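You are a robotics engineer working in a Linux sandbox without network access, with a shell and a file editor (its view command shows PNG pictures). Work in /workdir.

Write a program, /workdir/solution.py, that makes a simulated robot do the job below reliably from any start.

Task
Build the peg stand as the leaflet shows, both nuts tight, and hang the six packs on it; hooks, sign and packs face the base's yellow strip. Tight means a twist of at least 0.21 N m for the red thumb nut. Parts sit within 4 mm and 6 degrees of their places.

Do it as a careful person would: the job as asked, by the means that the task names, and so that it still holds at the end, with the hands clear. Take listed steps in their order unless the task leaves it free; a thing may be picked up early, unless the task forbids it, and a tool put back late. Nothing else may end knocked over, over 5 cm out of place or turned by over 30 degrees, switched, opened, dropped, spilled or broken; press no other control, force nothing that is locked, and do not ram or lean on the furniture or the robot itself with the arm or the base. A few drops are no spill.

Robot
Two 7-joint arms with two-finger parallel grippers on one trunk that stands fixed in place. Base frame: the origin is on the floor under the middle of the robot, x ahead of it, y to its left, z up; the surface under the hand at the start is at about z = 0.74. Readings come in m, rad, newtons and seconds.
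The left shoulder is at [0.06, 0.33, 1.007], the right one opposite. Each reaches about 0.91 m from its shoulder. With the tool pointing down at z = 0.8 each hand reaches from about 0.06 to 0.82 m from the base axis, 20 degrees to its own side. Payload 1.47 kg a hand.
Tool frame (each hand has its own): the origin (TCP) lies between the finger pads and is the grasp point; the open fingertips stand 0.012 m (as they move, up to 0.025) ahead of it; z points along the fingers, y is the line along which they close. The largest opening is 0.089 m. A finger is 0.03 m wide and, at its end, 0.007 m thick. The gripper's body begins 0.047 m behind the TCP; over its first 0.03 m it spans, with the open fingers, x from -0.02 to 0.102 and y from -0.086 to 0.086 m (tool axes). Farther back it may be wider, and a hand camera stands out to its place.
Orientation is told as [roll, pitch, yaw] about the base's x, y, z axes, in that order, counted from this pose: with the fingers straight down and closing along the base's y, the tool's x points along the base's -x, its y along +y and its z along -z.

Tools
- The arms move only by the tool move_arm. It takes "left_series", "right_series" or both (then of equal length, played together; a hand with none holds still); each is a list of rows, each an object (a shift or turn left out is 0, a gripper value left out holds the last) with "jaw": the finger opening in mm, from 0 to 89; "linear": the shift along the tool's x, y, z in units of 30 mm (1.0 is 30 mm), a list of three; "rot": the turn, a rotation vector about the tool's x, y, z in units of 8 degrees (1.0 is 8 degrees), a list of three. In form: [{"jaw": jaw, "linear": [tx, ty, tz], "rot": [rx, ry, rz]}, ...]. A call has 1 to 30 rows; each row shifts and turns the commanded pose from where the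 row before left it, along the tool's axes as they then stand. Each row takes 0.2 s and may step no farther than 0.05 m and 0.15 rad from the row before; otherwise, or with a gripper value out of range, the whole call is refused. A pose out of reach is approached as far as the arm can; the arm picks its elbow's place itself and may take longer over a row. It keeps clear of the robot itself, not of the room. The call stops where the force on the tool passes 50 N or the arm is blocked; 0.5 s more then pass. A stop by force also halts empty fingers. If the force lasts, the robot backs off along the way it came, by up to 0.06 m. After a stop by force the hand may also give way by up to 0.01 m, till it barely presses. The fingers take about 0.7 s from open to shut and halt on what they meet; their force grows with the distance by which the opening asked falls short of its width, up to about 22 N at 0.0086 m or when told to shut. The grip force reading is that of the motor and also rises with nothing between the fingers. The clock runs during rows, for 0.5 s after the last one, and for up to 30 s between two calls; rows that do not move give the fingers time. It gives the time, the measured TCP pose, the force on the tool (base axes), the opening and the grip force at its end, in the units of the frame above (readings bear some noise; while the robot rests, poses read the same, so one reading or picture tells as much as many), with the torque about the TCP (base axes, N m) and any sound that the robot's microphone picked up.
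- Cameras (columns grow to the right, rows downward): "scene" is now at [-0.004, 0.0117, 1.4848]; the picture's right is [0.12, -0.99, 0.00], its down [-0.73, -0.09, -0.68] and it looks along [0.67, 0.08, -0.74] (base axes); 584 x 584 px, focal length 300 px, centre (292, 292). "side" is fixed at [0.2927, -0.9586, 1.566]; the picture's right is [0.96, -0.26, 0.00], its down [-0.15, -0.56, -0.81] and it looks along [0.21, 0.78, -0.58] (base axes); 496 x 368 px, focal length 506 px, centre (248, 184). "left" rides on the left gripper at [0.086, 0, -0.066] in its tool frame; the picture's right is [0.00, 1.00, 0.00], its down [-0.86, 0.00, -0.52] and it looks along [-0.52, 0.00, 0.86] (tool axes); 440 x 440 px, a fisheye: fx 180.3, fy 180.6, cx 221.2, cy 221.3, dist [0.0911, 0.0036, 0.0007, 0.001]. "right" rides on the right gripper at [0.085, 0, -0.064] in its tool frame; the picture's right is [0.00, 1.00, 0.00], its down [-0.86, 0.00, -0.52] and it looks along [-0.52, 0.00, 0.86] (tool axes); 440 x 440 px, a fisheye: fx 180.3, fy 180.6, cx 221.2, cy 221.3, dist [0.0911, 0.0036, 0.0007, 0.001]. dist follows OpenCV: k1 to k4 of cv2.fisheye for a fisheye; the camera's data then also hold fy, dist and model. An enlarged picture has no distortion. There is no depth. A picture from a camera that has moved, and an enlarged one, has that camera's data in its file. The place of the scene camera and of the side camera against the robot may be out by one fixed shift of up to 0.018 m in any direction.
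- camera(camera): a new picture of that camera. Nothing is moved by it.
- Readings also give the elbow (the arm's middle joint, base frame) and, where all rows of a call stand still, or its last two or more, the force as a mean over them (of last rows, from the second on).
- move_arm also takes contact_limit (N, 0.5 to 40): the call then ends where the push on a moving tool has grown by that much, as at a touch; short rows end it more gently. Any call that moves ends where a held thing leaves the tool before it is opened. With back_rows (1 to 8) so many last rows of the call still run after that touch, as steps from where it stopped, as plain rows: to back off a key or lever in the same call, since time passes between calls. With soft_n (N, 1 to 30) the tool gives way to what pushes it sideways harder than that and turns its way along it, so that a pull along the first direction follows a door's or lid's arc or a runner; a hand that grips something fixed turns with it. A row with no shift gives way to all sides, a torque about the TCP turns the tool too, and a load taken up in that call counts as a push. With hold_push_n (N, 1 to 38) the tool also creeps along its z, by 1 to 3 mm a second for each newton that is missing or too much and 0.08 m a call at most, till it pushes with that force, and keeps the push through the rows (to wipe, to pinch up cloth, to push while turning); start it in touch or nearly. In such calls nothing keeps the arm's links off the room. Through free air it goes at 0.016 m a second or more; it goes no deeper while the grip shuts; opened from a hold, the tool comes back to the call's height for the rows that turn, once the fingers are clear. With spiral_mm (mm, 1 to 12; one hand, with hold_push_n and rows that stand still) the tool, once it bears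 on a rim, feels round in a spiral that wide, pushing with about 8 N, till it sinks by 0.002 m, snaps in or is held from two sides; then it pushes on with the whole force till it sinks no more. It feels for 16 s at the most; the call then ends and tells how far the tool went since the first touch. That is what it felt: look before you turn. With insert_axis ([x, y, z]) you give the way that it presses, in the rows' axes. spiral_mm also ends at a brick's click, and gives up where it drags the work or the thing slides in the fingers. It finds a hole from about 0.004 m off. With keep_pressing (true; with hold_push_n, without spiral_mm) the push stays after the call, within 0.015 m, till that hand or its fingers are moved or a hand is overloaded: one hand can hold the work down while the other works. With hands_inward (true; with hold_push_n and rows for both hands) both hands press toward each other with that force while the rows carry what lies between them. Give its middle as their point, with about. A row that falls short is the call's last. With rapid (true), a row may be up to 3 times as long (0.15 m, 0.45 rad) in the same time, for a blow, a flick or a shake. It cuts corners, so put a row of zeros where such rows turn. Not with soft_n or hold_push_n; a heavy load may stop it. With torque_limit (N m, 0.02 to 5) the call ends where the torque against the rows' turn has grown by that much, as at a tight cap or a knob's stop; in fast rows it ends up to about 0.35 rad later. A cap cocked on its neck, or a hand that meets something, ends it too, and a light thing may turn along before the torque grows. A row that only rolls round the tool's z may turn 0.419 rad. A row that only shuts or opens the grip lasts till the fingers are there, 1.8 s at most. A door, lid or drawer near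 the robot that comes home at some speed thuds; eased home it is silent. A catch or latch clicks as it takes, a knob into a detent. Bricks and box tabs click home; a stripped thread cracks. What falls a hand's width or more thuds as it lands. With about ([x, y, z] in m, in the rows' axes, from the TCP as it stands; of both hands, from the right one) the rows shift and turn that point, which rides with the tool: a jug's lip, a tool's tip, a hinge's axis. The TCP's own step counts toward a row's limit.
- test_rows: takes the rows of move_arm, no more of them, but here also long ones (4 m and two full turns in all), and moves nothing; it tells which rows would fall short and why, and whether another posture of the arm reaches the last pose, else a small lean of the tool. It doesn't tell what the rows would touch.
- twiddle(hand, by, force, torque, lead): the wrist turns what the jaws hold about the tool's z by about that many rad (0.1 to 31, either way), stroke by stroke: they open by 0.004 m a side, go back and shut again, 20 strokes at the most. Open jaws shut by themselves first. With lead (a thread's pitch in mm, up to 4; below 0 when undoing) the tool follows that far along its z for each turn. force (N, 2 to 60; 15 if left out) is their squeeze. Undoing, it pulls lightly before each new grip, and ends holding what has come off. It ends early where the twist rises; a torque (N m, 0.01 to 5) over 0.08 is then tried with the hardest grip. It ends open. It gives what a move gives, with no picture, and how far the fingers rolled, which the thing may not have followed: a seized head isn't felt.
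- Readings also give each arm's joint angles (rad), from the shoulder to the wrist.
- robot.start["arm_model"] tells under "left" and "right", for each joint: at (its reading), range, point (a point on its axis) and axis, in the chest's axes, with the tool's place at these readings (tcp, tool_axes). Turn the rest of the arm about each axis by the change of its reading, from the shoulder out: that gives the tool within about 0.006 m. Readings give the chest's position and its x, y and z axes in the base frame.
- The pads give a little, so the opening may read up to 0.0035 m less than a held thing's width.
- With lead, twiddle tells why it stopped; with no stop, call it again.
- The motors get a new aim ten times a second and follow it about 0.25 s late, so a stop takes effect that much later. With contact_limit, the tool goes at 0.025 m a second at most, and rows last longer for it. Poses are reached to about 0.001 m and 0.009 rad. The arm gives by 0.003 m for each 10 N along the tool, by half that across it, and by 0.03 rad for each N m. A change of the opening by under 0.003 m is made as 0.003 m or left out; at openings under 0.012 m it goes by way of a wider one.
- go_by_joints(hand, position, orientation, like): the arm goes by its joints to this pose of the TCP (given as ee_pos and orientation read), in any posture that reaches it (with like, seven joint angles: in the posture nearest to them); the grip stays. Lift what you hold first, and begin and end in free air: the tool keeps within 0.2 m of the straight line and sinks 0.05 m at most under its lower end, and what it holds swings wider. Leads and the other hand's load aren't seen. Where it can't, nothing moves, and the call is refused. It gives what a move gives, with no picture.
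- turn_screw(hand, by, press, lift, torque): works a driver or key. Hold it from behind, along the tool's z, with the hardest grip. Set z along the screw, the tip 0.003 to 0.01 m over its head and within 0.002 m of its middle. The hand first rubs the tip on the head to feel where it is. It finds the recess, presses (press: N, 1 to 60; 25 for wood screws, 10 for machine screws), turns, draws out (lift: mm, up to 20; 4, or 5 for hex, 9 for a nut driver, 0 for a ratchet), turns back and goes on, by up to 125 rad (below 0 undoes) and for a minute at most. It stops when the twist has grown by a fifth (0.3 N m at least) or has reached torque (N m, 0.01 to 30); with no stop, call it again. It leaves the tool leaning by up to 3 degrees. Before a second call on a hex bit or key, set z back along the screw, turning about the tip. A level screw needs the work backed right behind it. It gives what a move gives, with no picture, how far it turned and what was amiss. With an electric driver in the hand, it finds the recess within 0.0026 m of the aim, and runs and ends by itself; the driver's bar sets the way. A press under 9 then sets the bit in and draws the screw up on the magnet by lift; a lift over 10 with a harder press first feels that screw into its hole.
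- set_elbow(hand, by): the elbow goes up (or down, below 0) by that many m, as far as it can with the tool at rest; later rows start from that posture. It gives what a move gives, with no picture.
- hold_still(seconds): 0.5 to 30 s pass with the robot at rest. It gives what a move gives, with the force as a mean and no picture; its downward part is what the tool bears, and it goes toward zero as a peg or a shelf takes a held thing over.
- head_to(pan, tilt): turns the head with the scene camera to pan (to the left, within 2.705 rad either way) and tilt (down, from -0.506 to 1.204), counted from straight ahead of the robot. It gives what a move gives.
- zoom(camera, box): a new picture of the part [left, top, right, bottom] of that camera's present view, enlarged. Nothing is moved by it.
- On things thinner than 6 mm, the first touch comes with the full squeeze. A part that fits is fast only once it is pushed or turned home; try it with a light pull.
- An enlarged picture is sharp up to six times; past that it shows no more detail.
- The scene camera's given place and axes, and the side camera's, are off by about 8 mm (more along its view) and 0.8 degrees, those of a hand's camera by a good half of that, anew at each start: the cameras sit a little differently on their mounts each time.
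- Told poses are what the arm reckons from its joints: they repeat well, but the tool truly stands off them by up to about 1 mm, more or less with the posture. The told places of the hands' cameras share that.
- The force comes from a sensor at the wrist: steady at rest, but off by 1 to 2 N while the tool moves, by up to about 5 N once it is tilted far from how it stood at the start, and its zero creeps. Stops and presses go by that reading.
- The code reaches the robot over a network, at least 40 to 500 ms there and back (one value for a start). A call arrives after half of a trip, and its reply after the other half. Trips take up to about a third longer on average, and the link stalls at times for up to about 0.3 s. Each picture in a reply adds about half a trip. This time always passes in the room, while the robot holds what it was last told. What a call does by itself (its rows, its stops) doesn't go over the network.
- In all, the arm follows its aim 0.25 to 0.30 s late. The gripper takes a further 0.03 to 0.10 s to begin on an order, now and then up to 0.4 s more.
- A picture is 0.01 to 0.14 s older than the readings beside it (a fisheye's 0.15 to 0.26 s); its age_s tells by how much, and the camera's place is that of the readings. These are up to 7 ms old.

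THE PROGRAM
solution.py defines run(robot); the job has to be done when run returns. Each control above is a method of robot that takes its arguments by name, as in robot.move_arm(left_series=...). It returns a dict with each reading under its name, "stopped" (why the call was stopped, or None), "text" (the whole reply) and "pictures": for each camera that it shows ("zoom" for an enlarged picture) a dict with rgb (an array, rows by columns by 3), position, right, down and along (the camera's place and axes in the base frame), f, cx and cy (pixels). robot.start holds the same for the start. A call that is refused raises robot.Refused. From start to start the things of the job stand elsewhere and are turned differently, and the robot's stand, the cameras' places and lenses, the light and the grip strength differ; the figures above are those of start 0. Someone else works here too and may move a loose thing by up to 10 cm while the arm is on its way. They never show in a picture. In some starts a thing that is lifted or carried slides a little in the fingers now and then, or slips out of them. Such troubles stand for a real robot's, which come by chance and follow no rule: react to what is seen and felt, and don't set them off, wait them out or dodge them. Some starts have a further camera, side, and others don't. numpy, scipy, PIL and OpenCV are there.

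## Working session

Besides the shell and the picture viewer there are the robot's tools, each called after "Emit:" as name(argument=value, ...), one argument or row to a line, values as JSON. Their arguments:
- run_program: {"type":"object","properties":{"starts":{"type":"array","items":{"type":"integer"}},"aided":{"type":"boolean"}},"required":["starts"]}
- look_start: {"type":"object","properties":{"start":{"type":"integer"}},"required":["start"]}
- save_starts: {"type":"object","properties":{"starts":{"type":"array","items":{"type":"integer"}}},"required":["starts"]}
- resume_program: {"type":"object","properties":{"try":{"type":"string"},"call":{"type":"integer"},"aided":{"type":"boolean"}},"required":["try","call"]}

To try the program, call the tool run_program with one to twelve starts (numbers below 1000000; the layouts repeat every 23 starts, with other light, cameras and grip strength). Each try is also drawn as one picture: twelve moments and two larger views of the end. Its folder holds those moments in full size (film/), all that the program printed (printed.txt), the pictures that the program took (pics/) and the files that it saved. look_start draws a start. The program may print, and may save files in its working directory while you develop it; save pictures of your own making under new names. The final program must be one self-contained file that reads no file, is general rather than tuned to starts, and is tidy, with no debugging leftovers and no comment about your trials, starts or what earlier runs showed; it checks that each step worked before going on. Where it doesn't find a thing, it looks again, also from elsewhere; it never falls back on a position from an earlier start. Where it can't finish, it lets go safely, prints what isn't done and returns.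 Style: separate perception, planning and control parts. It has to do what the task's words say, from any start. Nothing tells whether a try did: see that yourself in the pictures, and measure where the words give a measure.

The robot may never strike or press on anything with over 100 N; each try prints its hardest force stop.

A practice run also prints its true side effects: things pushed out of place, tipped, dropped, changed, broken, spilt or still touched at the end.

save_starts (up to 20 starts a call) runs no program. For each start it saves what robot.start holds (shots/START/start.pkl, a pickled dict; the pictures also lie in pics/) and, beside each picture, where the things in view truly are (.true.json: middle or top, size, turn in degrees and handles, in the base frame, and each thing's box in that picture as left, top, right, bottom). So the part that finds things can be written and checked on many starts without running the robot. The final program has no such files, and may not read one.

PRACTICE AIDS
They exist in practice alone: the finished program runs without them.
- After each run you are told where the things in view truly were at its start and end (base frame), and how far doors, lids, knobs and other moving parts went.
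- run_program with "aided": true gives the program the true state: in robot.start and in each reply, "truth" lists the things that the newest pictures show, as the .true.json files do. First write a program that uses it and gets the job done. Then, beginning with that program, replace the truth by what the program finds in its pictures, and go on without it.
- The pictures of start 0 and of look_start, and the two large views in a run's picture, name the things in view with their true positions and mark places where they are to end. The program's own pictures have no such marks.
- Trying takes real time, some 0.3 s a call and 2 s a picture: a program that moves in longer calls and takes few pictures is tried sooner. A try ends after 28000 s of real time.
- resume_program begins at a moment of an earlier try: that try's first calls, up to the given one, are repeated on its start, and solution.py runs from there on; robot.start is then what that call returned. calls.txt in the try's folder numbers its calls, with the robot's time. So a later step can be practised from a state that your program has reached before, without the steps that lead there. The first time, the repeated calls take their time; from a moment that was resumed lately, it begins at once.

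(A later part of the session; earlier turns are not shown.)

```bash
cd /workdir && cat src/c_vision.py
```

```text
# ---------------------------------------------------------------------------
# Perception: pictures and fitting of shapes to their edges
# ---------------------------------------------------------------------------

# Hue, its spread and the least saturation. Rosy is red that may have a glare on it.
HUES = {'red': (1, 13, 0.45), 'rosy': (350, 26, 0.24), 'wood': (30, 12, 0.28), 'yellow': (53, 11, 0.5),
        'green': (128, 24, 0.33), 'blue': (220, 22, 0.36), 'pink': (335, 14, 0.24)}
DIRECTIONS = 8
WOBBLE = {'post': 1.0, 'hook': 2.5, 'pack': 2.0, 'nut': 9.0, 'leaflet': 2.0}


class Camera:
    """What has been learnt about a camera: the correction of its told pose and its reading of the grey table."""

    def __init__(self, name):
        self.name, self.mount, self.grey = name, np.eye(4), np.full(3, 125.0)


def ramp(values, level, width):
    return np.clip((values - level) / width + 0.5, 0, 1)


def picture_pose(picture):
    axes = np.column_stack([picture[k] for k in ('right', 'down', 'along')])
    return frame(picture['position'], turn(rotvec(axes)))


class View:
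    """One pinhole picture. `screens` are the parts of the robot that may hide things in it."""

    def __init__(self, camera, picture, screens=()):
        self.camera, self.screens = camera, list(screens)
        self.rgb = np.asarray(picture['rgb'], np.uint8)
        self.smooth = cv2.GaussianBlur(self.rgb.astype(np.float32), (0, 0), 0.8)
        self.told = picture_pose(picture)
        self.f = picture['f']
        self.centre = np.array([picture['cx'], picture['cy']]) - 0.5
        self.size = np.array(self.rgb.shape[1::-1])
        self.error = np.eye(4)
        self._colours = {}

    @property
    def pose(self):
        return self.told @ self.camera.mount @ self.error

    def project(self, points):
        points = np.asarray(points)
        x, y, z = apply(inverse(self.pose), points.reshape(-1, 3)).T
        scale = self.f / np.maximum(z, 1e-3)
        return np.stack([x * scale + self.centre[0], y * scale + self.centre[1]], 1).reshape(*points.shape[:-1], 2)

    def shows(self, pixels, margin=2):
        (u, v), (right, bottom) = np.moveaxis(pixels, -1, 0), self.size - 1 - margin
        return (u >= margin) & (v >= margin) & (u < right) & (v < bottom)

    def sample(self, pixels, image=None):
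        image = self.smooth if image is None else image
        listed = pixels.reshape(-1, 2).astype(np.float32)
        padded = np.vstack([listed, np.zeros((-len(listed) % 256 + 256, 2), np.float32)])
        values = cv2.remap(image, padded.reshape(-1, 256, 2), None, cv2.INTER_LINEAR,
                           borderMode=cv2.BORDER_REPLICATE)
        values = values.reshape((-1,) + image.shape[2:])[:len(listed)]
        return values.reshape(pixels.shape[:-1] + image.shape[2:])

    def hsv(self):
        return cv2.split(cv2.cvtColor((self.smooth / self.camera.grey).astype(np.float32), cv2.COLOR_RGB2HSV))

    def colour(self, name):
        """A picture of how clearly each pixel has the named colour, from 0 to 1."""
        if name not in self._colours:
            hue, saturation, value = self.hsv
            dull = 1 - ramp(saturation, 0.24, 0.1)
            if name in HUES:
                middle, width, least = HUES[name]
                off = np.abs((hue - middle + 180) % 360 - 180)
                share = (1 - ramp(off, width, 6)) * ramp(saturation, least, 0.12) * ramp(value, 0.2, 0.1)
            elif name == 'tinted':
                share = 1 - dull
            elif name == 'goods':
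                share = np.max([self.colour(colour) for colour in COLOURS], 0)
            elif name == 'white':
                share = dull * ramp(value, 1.17, 0.25)
            elif name == 'steel':
                share = dull * ramp(value, 0.45, 0.15)
            elif name == 'black':
                share = (1 - ramp(saturation, 0.4, 0.15)) * (1 - ramp(value, 0.6, 0.15))
            else:
                share = dull * ramp(value, 0.62, 0.1) * (1 - ramp(value, 1.35, 0.2))
            self._colours[name] = share.astype(np.float32)
        return self._colours[name]

    def edge_distances(self):
        """For each of the edge directions, how far each pixel lies from an edge that runs that way."""
        shade = cv2.GaussianBlur(400 * np.log(self.smooth + 40), (0, 0), 0.8)
        across, down = (cv2.Sobel(shade, cv2.CV_32F, *order) for order in ((1, 0), (0, 1)))
        edges = cv2.Canny(across.astype(np.int16), down.astype(np.int16), 35, 70, L2gradient=True) > 0
        angle = np.angle(((across + 1j * down) ** 2).sum(2)) / (2 * math.pi) * DIRECTIONS
        return [cv2.distanceTransform(np.uint8(~edges | (np.cos((angle - k) * 2 * math.pi / DIRECTIONS) < 0.75)),
                                      cv2.DIST_L2, 3) for k in range(DIRECTIONS)]

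    def changes(self, earlier):
        """How clearly each pixel differs from an earlier view of the same part of the scene, from 0 to 1."""
        return ramp(np.abs(np.log((self.smooth + 12) / (earlier.smooth + 12))).max(2), 0.17, 0.14)


def hidden(points, eye, bodies, grow):
    """Which points have one of the bodies between them and the eye."""
    blocked = np.zeros(len(points), bool)
    sight = eye - points
    for body in bodies:
        to_middle = body.middle - points
        share = np.clip((to_middle * sight).sum(1) / (sight ** 2).sum(1), 0, 1)
        if not np.any(np.linalg.norm(to_middle - share[:, None] * sight, axis=1) < body.shape.radius + MM):
            continue
        to_local = inverse(body.pose)
        start = apply(to_local, points)[:, None]
        way = apply(to_local, eye) - start
        way[np.abs(way) < 1e-9] = 1e-9
        near = (body.shape.solids[:, 0] - grow - start) / way
        far = (body.shape.solids[:, 1] + grow - start) / way
        enter, leave = np.minimum(near, far).max(2), np.maximum(near, far).min(2)
        blocked |= ((enter < leave) & (leave > 0) & (enter < 1)).any(1)
    return blocked


class Outline:
    """The edge points of a body that a view should show, with their normals in the picture."""

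    def __init__(self, body, view, others=(), margin=3):
        shape, eye = body.shape, view.pose[:3, 3]
        sideways = np.cross(shape.tangents, apply(inverse(body.pose), eye) - shape.points)
        sideways /= np.linalg.norm(sideways, axis=1, keepdims=True) + 1e-12
        local = shape.points + shape.radii[:, None] * sideways
        world = apply(body.pose, local)
        pixels = view.project(world)
        depth = (world - eye) @ view.pose[:3, 2]
        along = view.project(apply(body.pose, local + 0.1 * MM * shape.tangents)) - pixels
        length = np.linalg.norm(along, axis=1) + 1e-12
        keep = np.flatnonzero(view.shows(pixels, margin) & (depth > 0.02)
                              & (length * depth / view.f > 0.025 * MM))
        keep = keep[~hidden(world[keep], eye, [body], -0.2 * MM)]
        keep = keep[~hidden(world[keep], eye, others, -0.3 * MM)]
        keep = keep[~hidden(world[keep], eye, view.screens, 0.0)]
        self.view, self.index = view, keep
        self.local, self.pixels, self.depth = local[keep], pixels[keep], depth[keep]
        self.normals = along[keep][:, ::-1] * (1, -1) / length[keep, None]

        self.scale = view.f / np.median(self.depth) if len(keep) else 0.0

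    def jacobians(self, pose):
        """How the points move along their normals (px) with a twist of the body and of the camera."""
        to_camera = inverse(self.view.pose) @ pose
        seen = apply(to_camera, self.local)
        pull = np.c_[self.normals, -(self.normals * seen[:, :2]).sum(1) / seen[:, 2]] * self.view.f / seen[:, 2:]
        own = pull @ to_camera[:3, :3]
        return np.c_[own, np.cross(self.local, own)], -np.c_[pull, np.cross(seen, pull)]

    def profiles(self, span):
        """The colour's slope, and how clear an edge that makes, at each pixel within span along the normals."""
        steps = np.arange(-span - 1, span + 2.0)
        lanes = self.normals[:, ::-1] * (1, -1)
        spots = self.pixels[:, None] + steps[None, :, None] * self.normals[:, None]
        colour = sum(self.view.sample(spots + k * lanes[:, None]) for k in (-1.5, 0, 1.5)) / 3
        slope = np.linalg.norm(colour[:, 2:] - colour[:, :-2], axis=2)
        return slope, slope / (slope + 6 + 0.1 * colour[:, 1:-1].mean(2))

    def find_edges(self, reach):
        """Offset along each normal to the likeliest edge within reach (px), and its clarity."""
        span = int(math.ceil(reach)) + 1
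        steps = np.arange(-span, span + 1.0)
        slope, clarity = self.profiles(span)
        peak = (slope[:, 1:-1] >= slope[:, :-2]) & (slope[:, 1:-1] > slope[:, 2:])
        merit = peak * clarity[:, 1:-1] ** 2 * np.exp(-(steps[1:-1] / (reach + 0.5)) ** 2)
        best, rows = merit.argmax(1) + 1, np.arange(len(slope))
        low, top, high = (slope[rows, best + k] for k in (-1, 0, 1))
        offset = steps[best] + np.clip(0.5 * (high - low) / (2 * top - low - high + 1e-6), -1, 1)
        return offset, ramp(clarity[rows, best], 0.5, 0.4) * (merit.max(1) > 0)


def play(x=0.0, y=0.0, z=0.0, roll=0.0, pitch=0.0, yaw=0.0, about=UP):
    """How far a pose may be off (mm, degrees) along and about the axes of a frame, as columns of twists."""
    twists = np.kron(np.eye(2), about[:3, :3])
    twists[:3, 3:] = np.cross(about[:3, 3], about[:3, :3].T).T
    return twists * (x * MM, y * MM, z * MM, roll * DEG, pitch * DEG, yaw * DEG)


def level_play(body, side, height=0.0):
    """Play of a thing that lies or stands somewhere and may be off sideways by so many mm."""
    yaw, lean = min(side * MM / body.shape.radius / DEG, 12), WOBBLE.get(body.kind, 0.0)
    return play(side, side, height, lean, lean, yaw, frame(body.shape.middle, body.pose[:3, :3].T))


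MOUNT_PLAY = play(6, 6, 10, 0.8, 0.8, 0.8)
VIEW_PLAY = play(0.4, 0.4, 0.4, 0.05, 0.05, 0.05)


def fit(bodies, plays, views, others=(), cameras=(), reach=(1.5, 1.0, 0.6, 0.5), view_play=VIEW_PLAY):
    """Moves the bodies, the views and the mounts of the given cameras until the edges match.

    Each is drawn toward its pose at the call, as loosely as its play allows. `reach` is how far edges
    are sought in each round (mm). Gives for each body the share of its edges that was found.
    """
    slots = ([(body, 'pose') for body in bodies] + [(view, 'error') for view in views]
             + [(camera, 'mount') for camera in cameras])
    plays = list(plays) + [view_play] * len(views) + [MOUNT_PLAY] * len(cameras)
    anchors = [body.pose for body in bodies] + [np.eye(4)] * (len(slots) - len(bodies))
    state = np.concatenate([np.linalg.pinv(p) @ twist_between(anchor, getattr(*slot))
                            for p, anchor, slot in zip(plays, anchors, slots)])
    support = np.zeros((len(bodies), 2))
    for metres in np.array(reach) * MM:
        blocks = []
        support[:] = 0
        for (i, body), (j, view) in itertools.product(enumerate(bodies), enumerate(views, len(bodies))):
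            line = Outline(body, view, [b for b in list(bodies) + list(others) if b is not body])
            if len(line.index) < 4:
                continue
            pixels = max(metres * line.scale, 1.5)
            offset, clarity = line.find_edges(pixels)
            by_body, by_camera = line.jacobians(body.pose)
            columns = [(i, by_body), (j, by_camera)]
            columns += [(k, by_camera) for k, slot in enumerate(slots) if slot[0] is view.camera]
            jacobian = np.zeros((len(offset), len(state)))
            for k, part in columns:
                jacobian[:, 6 * k:6 * k + 6] = part @ plays[k]
            weight = clarity / (0.25 + (0.15 * MM * line.scale) ** 2) * min(1.0, 40 / len(offset))
            blocks.append((jacobian, offset, weight, np.full(len(offset), max(pixels / 3, 0.6))))
            found = (clarity > 0.25) & (np.abs(offset) < max(1.3, 0.5 * MM * line.scale))
            support[i] += found.sum(), len(found)
        if not blocks:
            break
        jacobian, offset, weight, spread = (np.concatenate(part) for part in zip(*blocks))
        step = np.zeros(len(state))
        for widen in (2.0, 1.4, 1.0, 1.0):
            robust = weight / (1 + ((offset - jacobian @ step) / (widen * spread)) ** 2) ** 2
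            normal = jacobian.T @ (jacobian * robust[:, None]) + np.eye(len(state))
            step = np.linalg.solve(normal, jacobian.T @ (robust * offset) - state)
        state += step
        for slot, p, part in zip(slots, plays, step.reshape(-1, 6)):
            setattr(*slot, nudged(getattr(*slot), p @ part))
    return support[:, 0] / np.maximum(support[:, 1], 12)


def likeness(shape, poses, views, others=None):
    """How well the colours in the views agree with the shape at each pose, up to 1.

    With `others`, marks that they or the robot hide at the first pose are left out.
    """
    poses = np.reshape(poses, (-1, 4, 4)).astype(np.float32)
    colours, points, weights, faces, other_faces = (np.array(column) for column in zip(*shape.marks))
    always = ~faces.any(1)
    signed = np.column_stack([np.maximum(weights, 0), np.maximum(-weights, 0)])
    found, sought = np.zeros((2, len(poses), 2))
    for view, first in itertools.product(views, range(0, len(poses), 4000)):
        part = slice(first, first + 4000)
        axes, places = poses[part, :3, :3], poses[part, :3, 3]
        pixels = view.project(points @ axes.swapaxes(1, 2) + places[:, None])
        to_eye = np.einsum('nij,ni->nj', axes, view.pose[:3, 3] - places) - shape.middle
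        counted = view.shows(pixels) & (always | ((to_eye @ faces.T > 0) != (to_eye @ other_faces.T > 0)))
        if others is not None:
            counted &= ~hidden(apply(poses[0], points), view.pose[:3, 3], list(others) + view.screens, -MM)
        shown = np.zeros(counted.shape)
        for name in set(colours):
            shown[:, colours == name] = view.sample(pixels[:, colours == name], view.colour(name))
        found[part] += (shown * counted) @ signed
        sought[part] += counted @ signed
    return found / np.maximum(sought, 0.3 * signed.sum(0) + 1e-9) @ (1.0, -0.8)


SCATTER = np.vstack([np.zeros(6), np.random.default_rng(0).uniform(-1, 1, (2500, 6))])


def snap(body, freedom, views, others=(), rounds=3):
    """Tries poses all over the freedom, then ever closer round the best, and moves the body there."""
    others = [b for b in others if b is not body]
    for shrink in 0.4 ** np.arange(rounds):
        twists = shrink * SCATTER @ freedom.T
        merit, total = np.zeros(len(twists)), 1e-9
        for view in views:
            line = Outline(body, view, others)
            if len(line.index) < 4:
                continue
            moves = twists @ line.jacobians(body.pose)[0].T
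            span = int(min(np.abs(moves).max(), 120)) + 2
            blur = max(moves.std() / 6, 1.0)
            profile = ramp(line.profiles(span)[1], 0.5, 0.4).astype(np.float32)
            profile = cv2.dilate(profile, np.ones((1, 2 * int(blur / 2) + 1), np.uint8))
            profile = cv2.GaussianBlur(profile, (2 * int(1.5 * blur) + 1, 1), blur / 2)
            columns = np.clip(np.rint(moves).astype(int) + span, 0, 2 * span)
            merit += profile[np.arange(len(profile)), columns].sum(1)
            total += len(profile)
        poses = nudged(body.pose, twists)
        merit = merit / total - 0.01 * shrink * (SCATTER ** 2) @ freedom.any(0)
        best = np.argsort(-merit)[:400]
        body.pose = poses[best[np.argmax(merit[best] + 0.5 * likeness(body.shape, poses[best], views, others))]]


def refine(body, freedom, views, others):
    """Moves a body within the freedom to where it matches the views best. Gives its pose."""
    snap(body, freedom, views, others)
    fit([body], [freedom / 3], views, [b for b in others if b is not body], reach=(0.6, 0.5), view_play=play())
    return body.pose


def reconsider(body, near, far, views, others, margin, drops=(0.0,)):
    """Moves a body within the far play, but only to where it matches clearly better than within the near one.

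    The far play is tried from as many starts as there are drops (m) below the body's pose.
    """
    others = [other for other in others if other is not body]
    believed, rivals = body.at(body.pose), [body.at(raised(body.pose, -drop)) for drop in drops]
    for rival in rivals:
        snap(rival, far, views, others)
    support, *supports = (fit([each], [near], views, others, view_play=play())[0] for each in (believed, *rivals))
    if max(supports) > support + margin:
        body.pose = rivals[np.argmax(supports)].pose


def learn_grey(views, points):
    """Sets the camera's grey from the dull colours at these points of the table."""
    pixels = [view.project(points) for view in views]
    colours = np.vstack([view.sample(p[view.shows(p)]) for view, p in zip(views, pixels)])
    colours = colours[np.ptp(colours, axis=1) < 0.25 * colours.max(1)]
    order = np.argsort(colours.sum(1))
    views[0].camera.grey = np.median(colours[order[len(order) // 2:len(order) * 3 // 4]], axis=0)


def grid(xs, ys, step):
    x, y = np.meshgrid(np.arange(*xs, step), np.arange(*ys, step), indexing='ij')
    return np.stack([x.ravel(), y.ravel(), np.full(x.size, TABLE_Z)], 1)


def vote(shape, view, places, rests, claimed, count):
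    """The likeliest distinct poses of a shape that rests at one of the places, but not in claimed pixels."""
    main = np.array([mark.point for mark in shape.marks if mark.weight > 0 and mark.colour == shape.colour])
    free = view.colour(shape.colour) * ~claimed
    steps = 4 * int(np.clip(shape.radius / 0.007, 4, 24))
    poses = [np.zeros((0, 4, 4))]
    size = 1 + 2 * int(0.4 * np.ptp(main, axis=0).max() * view.f / np.linalg.norm(view.pose[:3, 3] - places.mean(0)))
    around = cv2.blur(free, (size, size))
    for rest in rests:
        repeats = shape.folds if abs(rest[2, 2]) > 0.99 else 1
        near = places[view.sample(view.project(places + apply(rest, main).mean(0) * EZ), around) > 0.03]
        for yaw in np.arange(steps // repeats) * 2 * math.pi / steps:
            turned = spin(EZ, yaw) @ rest
            pixels = view.project(near[:, None] + apply(turned, main[np.linspace(0, len(main) - 1, 7).astype(int)]))
            likely = near[(view.sample(pixels, free) * view.shows(pixels)).mean(1) > 0.45]
            poses.append(moved(np.tile(turned, (len(likely), 1, 1)), likely))
    poses = np.concatenate(poses)
    merit, chosen = likeness(shape, poses, [view]) + 0.12 * (poses[:, 2, 2] > 0.99), []
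    middles = poses[:, :3, :3] @ shape.middle + poses[:, :3, 3]
    while len(chosen) < count and len(poses) and merit.max() > 0.2:
        best = merit.argmax()
        chosen.append(poses[best])
        alike = np.einsum('nij,ij->n', poses[:, :3, :3], poses[best, :3, :3]) > 2.4
        merit[alike & (np.linalg.norm(middles - middles[best], axis=1) < 0.025)] = 0
    return chosen


def silhouettes(view, bodies):
    """The pixels that the bodies cover."""
    mask = np.zeros(view.rgb.shape[:2], np.uint8)
    for body in bodies:
        corners = apply(body.pose, body.shape.corners()).reshape(-1, 8, 3)
        for box in corners[((corners - view.pose[:3, 3]) @ view.pose[:3, 2]).min(1) > 0.01]:
            cv2.fillConvexPoly(mask, cv2.convexHull(np.rint(view.project(box)).astype(np.int32)), 1)
    return mask > 0


def locate(shape, guess, views, others, side, height=0.0, rough=False):
    """A body of this shape fitted to the views near the guess, and how well it matches them, up to 1."""
    body = Body(shape, guess)
    if rough:
        snap(body, level_play(body, side, height), views, others, rounds=1)
    snap(body, level_play(body, side, height), views, others)
    support = fit([body], [level_play(body, side / 2, height / 2)], views, others, view_play=play())[0]
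    merit = support if shape.colour == 'steel' else (support + 2 * likeness(shape, body.pose, views, others)[0]) / 3
    return body.at(shape.levelled(body.pose)), max(merit, support) if shape.kind == 'post' else merit


def free_play(shape, shift):
    """Play in all six ways that moves the shape's ends by about so many mm."""
    extent = np.ptp(shape.corners(), axis=0)
    angles = np.minimum(2.5 * shift * MM / np.sqrt((extent ** 2).sum() - extent ** 2) / DEG, 20)
    return play(shift, shift, shift, *angles, frame(shape.middle))


class Stencil:
    """Compares very many poses of a shape at once with the edges in some views."""

    def __init__(self, shape, views, point, random):
        picks = random.permutation(len(shape.points))[:80]
        self.views, self.point = views, point
        self.points, self.tangents, self.radii = (
            column[picks].T.astype(np.float32) for column in (shape.points, shape.tangents, shape.radii))
        self.sides = Rotation.random(150, random_state=random).apply(EZ)
        self.in_sight = np.array([(self.radii != 0) | ~hidden(shape.points[picks], side, [Body(shape, UP)], -0.2 * MM)
                                  for side in self.sides])

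    def match(self, poses, blur):
        """For each pose, how much nearer than by chance its edges lie to edges in the views, up to 1."""
        found, sought = np.zeros((2, len(poses)))
        for view in self.views:
            spread = max(blur * view.f / np.linalg.norm(view.pose[:3, 3] - self.point), 1.0)
            maps = [np.exp(-(distance / spread) ** 2) for distance in view.edge_distances]
            maps = np.array([near - 0.6 * cv2.blur(near, (int(6 * spread) + 9,) * 2) for near in maps])
            for first in range(0, len(poses), 3000):
                part = slice(first, first + 3000)
                seen = (inverse(view.pose) @ poses[part]).astype(np.float32)
                x, y, z = (seen[:, :3, :3] @ self.points + seen[:, :3, 3:]).swapaxes(0, 1)
                dx, dy, dz = (seen[:, :3, :3] @ self.tangents).swapaxes(0, 1)
                du, dv = dx - x / z * dz, dy - y / z * dz
                length = np.hypot(du, dv) + 1e-6
                u = (x - dv / length * self.radii) / z * view.f + view.centre[0]
                v = (y + du / length * self.radii) / z * view.f + view.centre[1]
                way = np.rint(np.arctan2(du, -dv) * (DIRECTIONS / math.pi)).astype(int) % DIRECTIONS
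                side = (-np.einsum('nij,ni->nj', seen[:, :3, :3], seen[:, :3, 3]) @ self.sides.T).argmax(1)
                weight = self.in_sight[side] * np.minimum(length, 1)
                pixels = (np.clip(c + 0.5, 0, size - 1).astype(int) for c, size in zip((v, u), view.size[::-1]))
                found[part] += (maps[(way, *pixels)] * weight).sum(1)
                sought[part] += weight.sum(1)
        return found / (sought + 1e-9)


def scatter(shape, point, sight, random, count=250000):
    """Random poses of a thing that is seen along a line over a point of the floor; flat ones more often."""
    axes = Rotation.random(count, random_state=random).as_matrix()
    half_height = np.abs(axes[:, 2]) @ np.ptp(shape.corners(), axis=0) / 2
    heights = 0.8 * half_height + random.uniform(-0.015, 0.025, count)
    aside = random.normal(size=(count, 3)) * (1, 1, 0) * (4 * MM + shape.radius / 5)
    poses = np.tile(np.eye(4), (count, 1, 1))
    poses[:, :3, :3] = axes
    poses[:, :3, 3] = point + heights[:, None] * sight / sight[2] + aside - axes @ shape.middle
    return poses[random.random(count) < 0.1 + half_height.min() / half_height]


def any_pose(shape, views, point, others, novelty, random, guesses=()):
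    """Finds a thing that lies anyhow near a point: random poses climb toward the best match.

    `novelty` rates points by how much the scene has changed there, and the guesses are tried as well.
    Gives the body and its merit.
    """
    stencil = Stencil(shape, views, point, random)
    inner = random.permutation([mark.point for mark in shape.marks if mark.weight > 0])[:16]

    def merits(poses, blur):
        fresh = novelty(inner @ poses[:, :3, :3].swapaxes(1, 2) + poses[:, None, :3, 3]).mean(1)
        return 2 * stencil.match(poses, blur) + 0.5 * likeness(shape, poses, views) + 0.3 * fresh

    def sunk(poses, allowed):
        return np.maximum(-separation(poses, shape.solids, others + [TABLE], MM) - allowed, 0)

    poses = scatter(shape, point, unit(views[0].pose[:3, 3] - point), random)
    poses = poses[np.argsort(-merits(poses, 2 * MM + shape.radius / 14))]
    shifts = np.geomspace(2 + shape.radius / MM / 16, 0.8, 5)
    for keep, brood, shift in zip((2500, 1000, 300, 100, 40), (20, 30, 60, 100, 150), shifts):
        twists = random.normal(size=(keep, brood, 6)) * random.random((keep, brood, 1))
        twists[:, 0] = 0
        young = nudged(poses[:keep, None], twists @ free_play(shape, 1.3 * shift).T)
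        merit = merits(young.reshape(-1, 4, 4), shift * MM).reshape(keep, brood)
        poses = young[np.arange(keep), merit.argmax(1)]
        poses = poses[np.argsort(30 * sunk(poses, (2 + shift) * MM) - merit.max(1))]
    found = []
    for pose in [*guesses, *poses]:
        if len(found) < 8 and all(np.abs(apply(pose - body.pose, inner)).max() > 3 * MM for body, _ in found):
            body = Body(shape, pose)
            support = fit([body], [free_play(shape, 1.5)], views, others, view_play=play())[0]
            colour = support if shape.colour == 'steel' else likeness(shape, body.pose, views, others)[0]
            found.append((body, (2 * support + colour) / 3 - 20 * sunk(body.pose, 2 * MM)[0]))
    body, merit = found[np.argmax([merit + 0.06 * (k < len(guesses)) for k, (_, merit) in enumerate(found)])]
    return body.at(shape.levelled(body.pose)), merit
```

```bash
cd /workdir && cat src/d_world.py src/e_observer.py
```

```text
# ---------------------------------------------------------------------------
# Perception: what stands where
# ---------------------------------------------------------------------------

FIXTURES = ('board', 'tray', 'leaflet')
FLOORS = {'board': 12 * MM, 'tray': 4 * MM, 'base': SOCKET_FLOOR * MM}
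HOMES = {'post': ('board', [mm(x, 80, 12) for x in (-45, 45)]),
         'hook': ('board', [mm(x, 0, 43) for x in (-60, 0, 60)]),
         'pack': ('tray', [mm(x, y, 4) for x, y in TRAY_PLACES])}
WORK_AREA = ((0.2, 0.95), (-0.6, 0.62))
SEARCH_AREA = ((0.2, -0.72), (0.92, 0.72))
CELL = 2.5 * MM
MAP_POINTS = grid(*WORK_AREA, CELL).reshape(len(np.arange(*WORK_AREA[0], CELL)), -1, 3)
FOUND = 0.5
# How far off a part may be measured (mm, degrees) when it sits in its place, and when it is on its stud or hook at all.
SEATS = collections.defaultdict(lambda: ((4, 4, 4), 5), hook=((5, 5, 5), 8), pack=((5.6, 2.8, 5.6), 5))
PERCHES = {'nut': ((4, 4, 10), 12), 'pack': ((15, 50, 12), 181)}


class Mishap(Exception):
    """A step did not go as planned; the scene has to be looked at anew."""


class World:
    """What is known about the things on the table."""

    def __init__(self):
        self.bodies, self.last_seen, self.seatings = [], {}, collections.Counter()
        self.clutter = np.zeros(MAP_POINTS.shape[:2], np.uint8)

    def one(self, kind):
        return next((body for body in self.bodies if body.kind == kind), None)

    def mounted(self, slot):
        if slot.host is None:
            return self.one('base')
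        return next((body for body in self.bodies if body.slot is slot), None)

    def loose(self, shape):
        return [body for body in self.bodies if body.shape is shape and body.slot is None]

    def others(self, *left_out):
        return [body for body in self.bodies if body not in left_out]

    def forget(self, body):
        """Gives up a belief, but remembers where to look for the thing."""
        self.bodies, self.last_seen[body.shape] = self.others(body), body

    def lacks(self, shape):
        wanted = max(1, sum(slot.shape is shape for slot in STEPS))
        return wanted - sum(body.shape is shape for body in self.bodies)

    def put_base(self, pose):
        """Moves the base together with all that is mounted on it."""
        base = self.one('base')
        shift = pose @ inverse(base.pose)
        for body in self.bodies:
            if body is base or body.slot:
                body.pose = shift @ body.pose

    def goal(self, slot):
        """Where a slot's part belongs, going by its host."""
        return self.mounted(slot.host).pose @ inverse(slot.host.pose) @ slot.pose

    def install(self, part, slot):
        part.pose, part.slot = self.goal(slot), slot

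    def put_frame(self, pose):
        """Puts all that the posts carry where it would be with the base at this pose."""
        for body in self.bodies:
            if body.slot and body.kind != 'post':
                body.pose = pose @ body.slot.pose

    def misfit(self, part, slot):
        """How far a part's middle is from where it belongs, in the slot's axes, and how far it is turned."""
        goal = self.goal(slot)
        angle = min(gap(goal, twin)[1] for twin in part.shape.twins(part.pose))
        return apply(inverse(goal), part.middle) - part.shape.middle, lean_of(part.pose) if part.kind == 'nut' else angle

    def sits(self, part, slot, leniency=1.0):
        """Whether a part is in its place; the more often it was seated, the less is asked."""
        (offset, angle), (reach, turned) = self.misfit(part, slot), SEATS[part.kind]
        leniency += 0.18 * max(self.seatings[slot] - 1, 0) ** 2
        return np.linalg.norm(offset / MM / reach) < leniency and angle < leniency * turned * DEG

    def perched(self, slot):
        """The loose nut or pack that is already on the slot's stud or hook, if there is one."""
        for part in self.loose(slot.shape) if slot.shape.kind in PERCHES else ():
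            (offset, angle), (reach, turned) = self.misfit(part, slot), PERCHES[part.kind]
            if np.all(np.abs(offset) / MM < reach) and angle < turned * DEG:
                return part
        return None

    def rigid(self, *kinds):
        """The mounted parts of these kinds as one body in the base's frame; and all other bodies."""
        slots = [slot for slot in STEPS if slot.shape.kind in kinds and self.mounted(slot)]
        shape = Shape('stand')
        for slot in slots:
            shape.include(slot.shape, slot.pose[:3, 3])
        return Body(shape, self.one('base').pose), self.others(*map(self.mounted, slots))

    def homes(self, shape):
        """The places in which a part of this kind is supplied."""
        kind, places = HOMES.get(shape.kind, (None, ()))
        holder = self.one(kind)
        if holder is None:
            return []
        return [holder.pose @ place @ spin(EZ, math.pi * k) for place in places for k in range(holder.shape.folds)]

    def on_floor(self, points):
        """The points set onto the table, or onto the board, tray or base where these cover it."""
        points = np.array(points)
        points[:, 2] = TABLE_Z
        for body in self.bodies:
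            if body.kind in FLOORS:
                local = apply(inverse(body.pose), points)[:, :2]
                low, high = body.shape.solids[0, :, :2]
                points[np.all((local > low) & (local < high), 1), 2] += FLOORS[body.kind]
        return points

    def room_map(self, bodies):
        """For each cell of the table, how far it lies from these bodies, from clutter and from the table's rim."""
        taken = self.clutter.copy()
        for box in (box for body in bodies for box in body.corners.reshape(-1, 8, 3)):
            cv2.fillConvexPoly(taken, cv2.convexHull(np.stack(cells(box)[::-1], 1).astype(np.int32)), 1)
        return cv2.distanceTransform(1 - taken, cv2.DIST_L2, 5) * CELL


def cells(points):
    """The rows and columns of the table's map in which the points lie."""
    index = np.rint((points[..., :2] - MAP_POINTS[0, 0, :2]) / CELL).astype(int)
    return tuple(np.moveaxis(np.clip(index, 0, np.array(MAP_POINTS.shape[:2]) - 1), -1, 0))


class Survey:
    """Brings the world up to date from a picture of much of the table."""

    def __init__(self, world, view):
        self.world, self.view = world, view

    def discover(self):
        """Looks for all things but the nuts, which are too small for it; the large things first."""
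        for kind in ('base', *FIXTURES):
            self.seek(SHAPES[kind])
        for at_home, shape in itertools.product((True, True, False), PARTS):
            if shape.kind not in ('hook', 'nut') or at_home:
                self.seek(shape, at_home)

    def update(self):
        """Follows things that have shifted a little, and forgets those that are gone from their places."""
        world = self.world
        for body in [body for body in world.bodies if body.slot is None and self.exposed(body) > 0.5]:
            seen, merit = locate(body.shape, body.pose, [self.view], world.others(body), 7)
            shifted = merit > FOUND and np.abs(seen.corners - body.corners).max() > 5 * MM and body.kind != 'nut'
            if body.kind == 'base' and (shifted or merit < FOUND):
                world.put_base(seen.pose if shifted else self.base_anew())
            elif merit < 0.7 * FOUND:
                world.forget(body)
            elif shifted:
                body.pose = seen.pose
        if [kind for kind in FIXTURES if self.seek(SHAPES[kind]) and kind != 'leaflet']:
            for shape in PARTS:
                self.seek(shape, at_home=True)

    def base_anew(self):
        """Where the base is found when it is looked for all over the table."""
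        rest = World()
        rest.bodies = [body for body in self.world.bodies if body.kind != 'base' and body.slot is None]
        Survey(rest, self.view).seek(SHAPES['base'])
        return (rest.one('base') or self.world.one('base')).pose

    def exposed(self, body):
        """The share of a body that the picture should show."""
        points = apply(body.pose, body.shape.points[::4])
        screens = self.world.others(body) + self.view.screens
        return np.mean(self.view.shows(self.view.project(points))
                       & ~hidden(points, self.view.pose[:3, 3], screens, -MM))

    def seek(self, shape, at_home=False):
        """Adds missing things of a shape, from where they are supplied or from anywhere. Gives how many."""
        lacking, rough = self.world.lacks(shape), not at_home and shape.radius > 0.1
        guesses = [] if lacking <= 0 else self.homes(shape) if at_home else self.votes(shape)
        found = [locate(shape, guess, [self.view], self.world.bodies, 20 if rough else 9, rough=rough)
                 for guess in guesses if self.has_room(Body(shape, guess), 12 * MM)]
        for body, merit in sorted(found, key=lambda pair: 0.08 * min(lean_of(pair[0].pose), 1) - pair[1]):
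            if merit > FOUND and self.world.lacks(shape) > 0 and self.has_room(body, 6 * MM):
                self.world.bodies.append(body)
        return lacking - self.world.lacks(shape)

    def has_room(self, body, overlap):
        """Whether the body could be there without sticking in another thing."""
        others = [other for other in self.world.bodies if (body.kind, other.kind) != ('post', 'board')]
        return body.clearance(others) > -overlap and all(
            np.linalg.norm(other.middle - body.middle) > 0.015 for other in others)

    def homes(self, shape):
        homes = self.world.homes(shape)
        if shape.kind != 'pack':
            return homes
        return [home for home in homes if likeness(shape, home, [self.view], self.world.bodies)[0] > 0.2]

    def votes(self, shape):
        large = shape.kind in FIXTURES or shape.kind == 'base'
        xs, ys = WORK_AREA
        places = grid((xs[0], xs[1] + 0.2 * large), ys, (12 if large else 6) * MM)
        claims = [body for body in self.world.bodies if body.kind not in FLOORS or body.shape.colour == shape.colour]
        poses = vote(shape, self.view, places if large else self.world.on_floor(places), shape.rests,
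                     silhouettes(self.view, claims + self.view.screens), 4 if large else 8)
        return poses + [pose @ spin(EZ, math.pi) for pose in poses[:1] if shape.kind == 'sign']

    def clues(self, shape, changed=0.0):
        """Points over which the picture shows the shape's colour unexplained, or newly; the clearest first."""
        view, world = self.view, self.world
        known = silhouettes(view, [body for body in world.bodies if body.kind not in FLOORS])
        known = cv2.dilate(known.astype(np.float32), np.ones((7, 7), np.uint8))
        signs = changed * (1 - 0.75 * known) + 0.3 * (1 - known) * (shape.colour != 'steel')
        signs *= view.colour(shape.colour) * ~silhouettes(view, view.screens)
        eye, axes = view.pose[:3, 3], view.pose[:3, :3]
        size = shape.radius * view.f * -axes[2, 2] / (eye[2] - TABLE_Z)
        signs = cv2.GaussianBlur(signs.astype(np.float32), (0, 0), 0.5 * size, borderType=cv2.BORDER_CONSTANT)
        for _ in range(20):
            _, clearness, _, pixel = cv2.minMaxLoc(signs)
            sight = axes @ np.r_[(pixel - view.centre) / view.f, 1]
            ray = eye + np.outer((np.arange(TABLE_Z, TABLE_Z + 0.22, 0.002) - eye[2]) / min(sight[2], -0.01), sight)
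            cv2.circle(signs, pixel, int(1.5 * size), 0, -1)
            if clearness > 0.02 and np.all((ray[0, :2] > SEARCH_AREA[0]) & (ray[0, :2] < SEARCH_AREA[1])):
                floor = ray[np.argmax(ray[:, 2] >= world.on_floor(ray)[:, 2])]
                top = ray[np.argmin(hidden(ray, eye, world.bodies, 0.0))]
                yield from [floor, top] if top[2] > floor[2] + 0.03 else [floor]

    def map_clutter(self):
        """Marks the cells that are not bare table, though no known thing covers them, and all before its edge."""
        pixels = self.view.project(MAP_POINTS)
        known = cv2.dilate(silhouettes(self.view, self.world.bodies).astype(np.uint8), np.ones((15, 15), np.uint8))
        clutter = self.view.sample(pixels, self.view.colour('table') + known) < 0.5
        clutter = cv2.morphologyEx(clutter.astype(np.uint8), cv2.MORPH_OPEN, np.ones((2, 2), np.uint8))
        middle = np.abs(MAP_POINTS[0, :, 1]) < 0.25
        nearest = min(cells(body.corners)[0].min() for body in self.world.bodies)
        edge = max(np.flatnonzero(clutter[:nearest, middle].mean(1) > 0.4), default=0)
        clutter[:edge + 3] = clutter[-1] = clutter[:, [0, -1]] = 1
        self.world.clutter = clutter


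# How far a held thing is usually off in the fingers, and how far it may be: shift (mm) and pivot (degrees).
IN_HAND = {'post': ((0.8, 0.7), (3, 6)), 'bar': ((1.2, 1.0), (3, 1.5)), 'sign': ((1.2, 1.0), (3, 1.5)),
           'hook': ((0.4, 0.3), (3, 6)), 'nut': ((0.2, 0.5), (3, 6)), 'pack': ((0.2, 0.3), (1, 2))}
HOOK_PLAY, STUD_PLAY = play(0.8, 0, 0.5, 0.7, 0.3, 0.7), play(1.4, 1.4)
SLIDES = np.array([0, 7, 14, 21]) * MM


class Observer:
    """Takes the pictures and measures things in them."""

    def __init__(self, rig, world):
        self.rig, self.world = rig, world
        self.cameras = {name: Camera(name) for name in ('scene', 'left', 'right')}
        self.overview = self.table = None
        self.complete_in = {}
        self.random = np.random.default_rng(0)

    def hand_view(self, arm, points, margin):
        """An enlarged picture of the points from a hand's camera, or None if they lie outside its field."""
        camera, lens = self.cameras[arm.name], arm.lens
        local = apply(inverse(arm.pose @ arm.eye @ camera.mount), np.reshape(points, (-1, 3)))
        sideways = np.linalg.norm(local[:, :2], axis=1, keepdims=True) + 1e-9
        angle = np.arctan2(sideways, local[:, 2:])
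        bent = angle * np.polyval([*lens['dist'][::-1], 1], np.minimum(angle, 1.2) ** 2)
        if angle.min() > 62 * DEG:
            return None
        pixels = lens['f'] * bent * local[:, :2] / sideways + (lens['cx'], lens['cy'])
        size = lens['rgb'].shape[0]
        box = square_box(pixels, size, lens['f'] * margin / np.linalg.norm(local, axis=1).min(), 0.3 * size, 0.1 * size)
        fingers = Body(hand_shape(round(arm.width), whole=False), arm.pose)
        return View(camera, self.rig.zoom(arm.name, box), [fingers])

    def scene_view(self, point, margin):
        """An enlarged picture of a point from the head, or None if the robot hides all of it."""
        eye, screens = self.overview.pose[:3, 3], self.rig.limbs()
        if hidden(point + 0.6 * margin * np.array([0 * EX, EX, -EX, EY, -EY]), eye, screens, 0.0).all():
            return None
        size = self.overview.size[0]
        box = square_box(self.overview.project([point]), size, self.overview.f * margin / np.linalg.norm(eye - point))
        return View(self.cameras['scene'], self.rig.zoom('scene', box), screens)

    def table_view(self):
        """The whole work area, put together from two enlarged pictures."""
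        (near, far), _ = WORK_AREA
        (u, top), (_, bottom) = self.overview.project([(far, 0, TABLE_Z + 0.15), (near, 0, TABLE_Z)])
        side = min(bottom - top, self.overview.size[0] / 2.2)
        left, right = (self.rig.zoom('scene', (x, top, x + side, top + side)) for x in (u - side, u))
        rgb = np.hstack([left['rgb'], right['rgb']])
        return View(self.cameras['scene'], {**left, 'rgb': rgb}, self.rig.limbs())

    def first_survey(self):
        """Finds things roughly, while the cameras' mounts are not known yet."""
        self.world.bodies = []
        for camera in self.cameras.values():
            camera.mount = np.eye(4)
        self.overview = View(self.cameras['scene'], self.rig.picture('scene'))
        self.table = self.table_view()
        learn_grey([self.table], grid((0.45, 0.8), (-0.25, 0.25), 0.01))
        Survey(self.world, self.table).discover()

    def calibrate(self, hand_views):
        """Learns how each camera truly sits from what they all see of the base, and finds things anew."""
        base = self.world.one('base')
        for name in ('left', 'right'):
            learn_grey([view for view in hand_views if view.camera.name == name],
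                       base.position + grid((-0.3, 0.15), (-0.25, 0.25), 0.01) * (1, 1, 0))
        views, cameras = [self.table, *hand_views], list(self.cameras.values())
        for view in views:
            seen, others = base.at(base.pose), self.world.others(base)
            snap(seen, play(35, 35, yaw=3), [view], others)
            snap(seen, play(5, 5, 12, 1, 1, 1), [view], others)
            fit([seen], [play(10, 10, 10, 1, 1, 1)], [view], others, reach=(3, 2, 1, 1), view_play=play())
            view.error = inverse(view.pose) @ base.pose @ inverse(seen.pose) @ view.pose
        fit([base], [play(30, 30, yaw=3)], views, self.world.others(base), cameras, reach=(1.5, 1.5, 1, 1))
        for _ in range(2):
            self.world.bodies = [base]
            Survey(self.world, self.table).discover()
            marks = [body for body in self.world.bodies if body.kind in ('base', 'bar', 'sign', 'board')]
            support = fit(marks, [level_play(body, 6) for body in marks], views, self.world.others(*marks), cameras,
                          reach=(3, 2, 1.2, 0.8, 0.6))
        self.complete_in = dict.fromkeys(PARTS, self.table)
        return support[0] > 0.35

    def map_clutter(self):
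        Survey(self.world, self.table).map_clutter()

    def survey(self):
        self.table = self.table_view()
        Survey(self.world, self.table).update()
        self.complete_in.update({shape: self.table for shape in PARTS if not self.world.lacks(shape)})

    def head_clues(self, shape):
        """Where a missing part may be, going by the head's picture and by where it was last."""
        clues = list(itertools.islice(
            Survey(self.world, self.table).clues(shape, self.table.changes(self.complete_in[shape])), 4))
        if last := self.world.last_seen.get(shape):
            sight = self.table.pose[:3, 3] - last.middle
            clues.insert(int(last.airborne), last.middle - sight / sight[2] * np.ptp(last.corners[:, 2]) / 2)
        return clues

    def hand_clues(self, arm, shape, point):
        view = self.hand_view(arm, point, 0.3)
        return list(itertools.islice(Survey(self.world, view).clues(shape), 2)) if view else []

    def study(self, shape, point, views):
        """Looks in several views for a part that lies anyhow near a point. Gives whether it is there."""
        changed, others = self.table.changes(self.complete_in[shape]), self.world.bodies
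        last = self.world.last_seen.get(shape)
        guesses = [locate(shape, last.pose, views, others, 10, 4)[0].pose] if last else []
        body, merit = any_pose(shape, views, point, others,
                               lambda points: self.table.sample(self.table.project(points), changed), self.random, guesses)
        if merit > 0.9 * FOUND:
            self.world.bodies.append(body)
            self.world.last_seen.pop(shape, None)
        return merit > 0.9 * FOUND

    def close_views(self, arm, points, margin):
        """Pictures of each point from the hand and from the head, as far as they see it."""
        views = [view for point in points
                 for view in (self.hand_view(arm, point, margin), self.scene_view(point, margin))]
        return [view for view in views if view]

    def inspect(self, arm, body):
        """Measures a loose thing from close by."""
        views = [self.hand_view(arm, body.corners, 0.014)]
        if body.shape.radius > 0.1:
            views.append(self.scene_view(body.middle, body.shape.radius + 0.02))
        seen, merit = locate(body.shape, body.pose, [view for view in views if view], self.world.others(body), 8, 0.5)
        if merit < 0.8 * FOUND:
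            raise Mishap(f'the {body.kind} is not where it was')
        body.pose = seen.pose

    def examine(self, arm, views):
        """Finds out whether the held thing has slid in the fingers. Gives the play that it then has."""
        held = arm.held
        pads = inverse(held.pose) @ arm.pose @ mm(z=fingertip(arm.grip.width) - 6)
        downward = frame(axes=held.pose[:3, :3].T)
        (shift, pivot), (far_shift, far_pivot) = IN_HAND[held.kind]
        near = play(shift, 0.15, 0, 0.2, pivot, 0.2, pads) + play(z=shift / 2, about=downward)
        far = play(far_shift, 0.3, 0, 0.4, far_pivot, 0.4, pads) + play(z=4.5, about=downward)
        reconsider(held, near, far, views, self.world.bodies, 0.12, SLIDES)
        arm.offset = inverse(arm.pose) @ held.pose
        return near

    def align(self, arm, slot):
        """Measures the stand and the held part together. Gives the pose in which the part belongs."""
        world, held = self.world, arm.held
        stand, others = world.rigid('base', 'post', 'bar', 'sign')
        views = self.close_views(arm, apply(world.goal(slot), slot.foci), 0.05)
        if held.kind in ('post', 'pack'):
            views.append(self.hand_view(arm, arm.pose[:3, 3], 0.035))
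        in_hand = self.examine(arm, views)
        whole = [view for view in [self.scene_view(stand.middle, 0.19)] if view]
        if held.kind == 'pack':
            reconsider(stand, level_play(stand, 1.2), level_play(stand, 8), whole, others, 0.2)
            fit([held], [in_hand], views, world.others(held))
        else:
            reconsider(stand, level_play(stand, 1.2), level_play(stand, 8), views + whole, others, 0.15)
            support = fit([stand, held], [level_play(stand, 1.2), in_hand], views, [b for b in others if b is not held])
            if min(support) < 0.2:
                raise Mishap(f'the {slot.name} and its place are not to be seen together')
        arm.offset = inverse(arm.pose) @ held.pose
        world.put_base(stand.pose)
        if held.kind == 'pack':
            world.put_frame(stand.pose)
            refine(world.mounted(slot.host), HOOK_PLAY, views, world.bodies)
        elif slot.host.host:
            self.measure_frame(views + whole)
        if held.kind == 'nut':
            return refine(Body(STUD, world.goal(slot)), STUD_PLAY, views, [held])
        return world.goal(slot)

    def measure_frame(self, views):
        """Measures the top of the stand by itself: tightening a nut can make the posts lean in their sockets."""
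        top, others = self.world.rigid('bar', 'sign')
        lean = 3 if any(body.slot and body.kind == 'nut' for body in others) else 1
        self.world.put_frame(refine(top, level_play(top, lean), views, others))

    def seen_in(self, arm, part, slot):
        """The part as it is seen at its slot, and how well it matches there."""
        goal = self.world.goal(slot)
        views = self.close_views(arm, [apply(goal, part.shape.middle)], min(part.shape.radius + 0.015, 0.16))
        side, height = (1.5, 8) if part.kind == 'nut' else (6, 2)
        return locate(part.shape, goal, views, self.world.others(part), side, height)


def square_box(pixels, size, margin, largest=math.inf, border=0.0):
    """A square round the pixels that lies inside the border of a picture of this size."""
    low, high = np.clip([pixels.min(0), pixels.max(0)], border, size - border)
    half = float(np.clip((high - low).max() / 2 + margin, size / 12, min(largest, size / 2 - border)))
    middle = np.clip((low + high) / 2, half + border, size - half - border)
    return (*(middle - half), *(middle + half))
```

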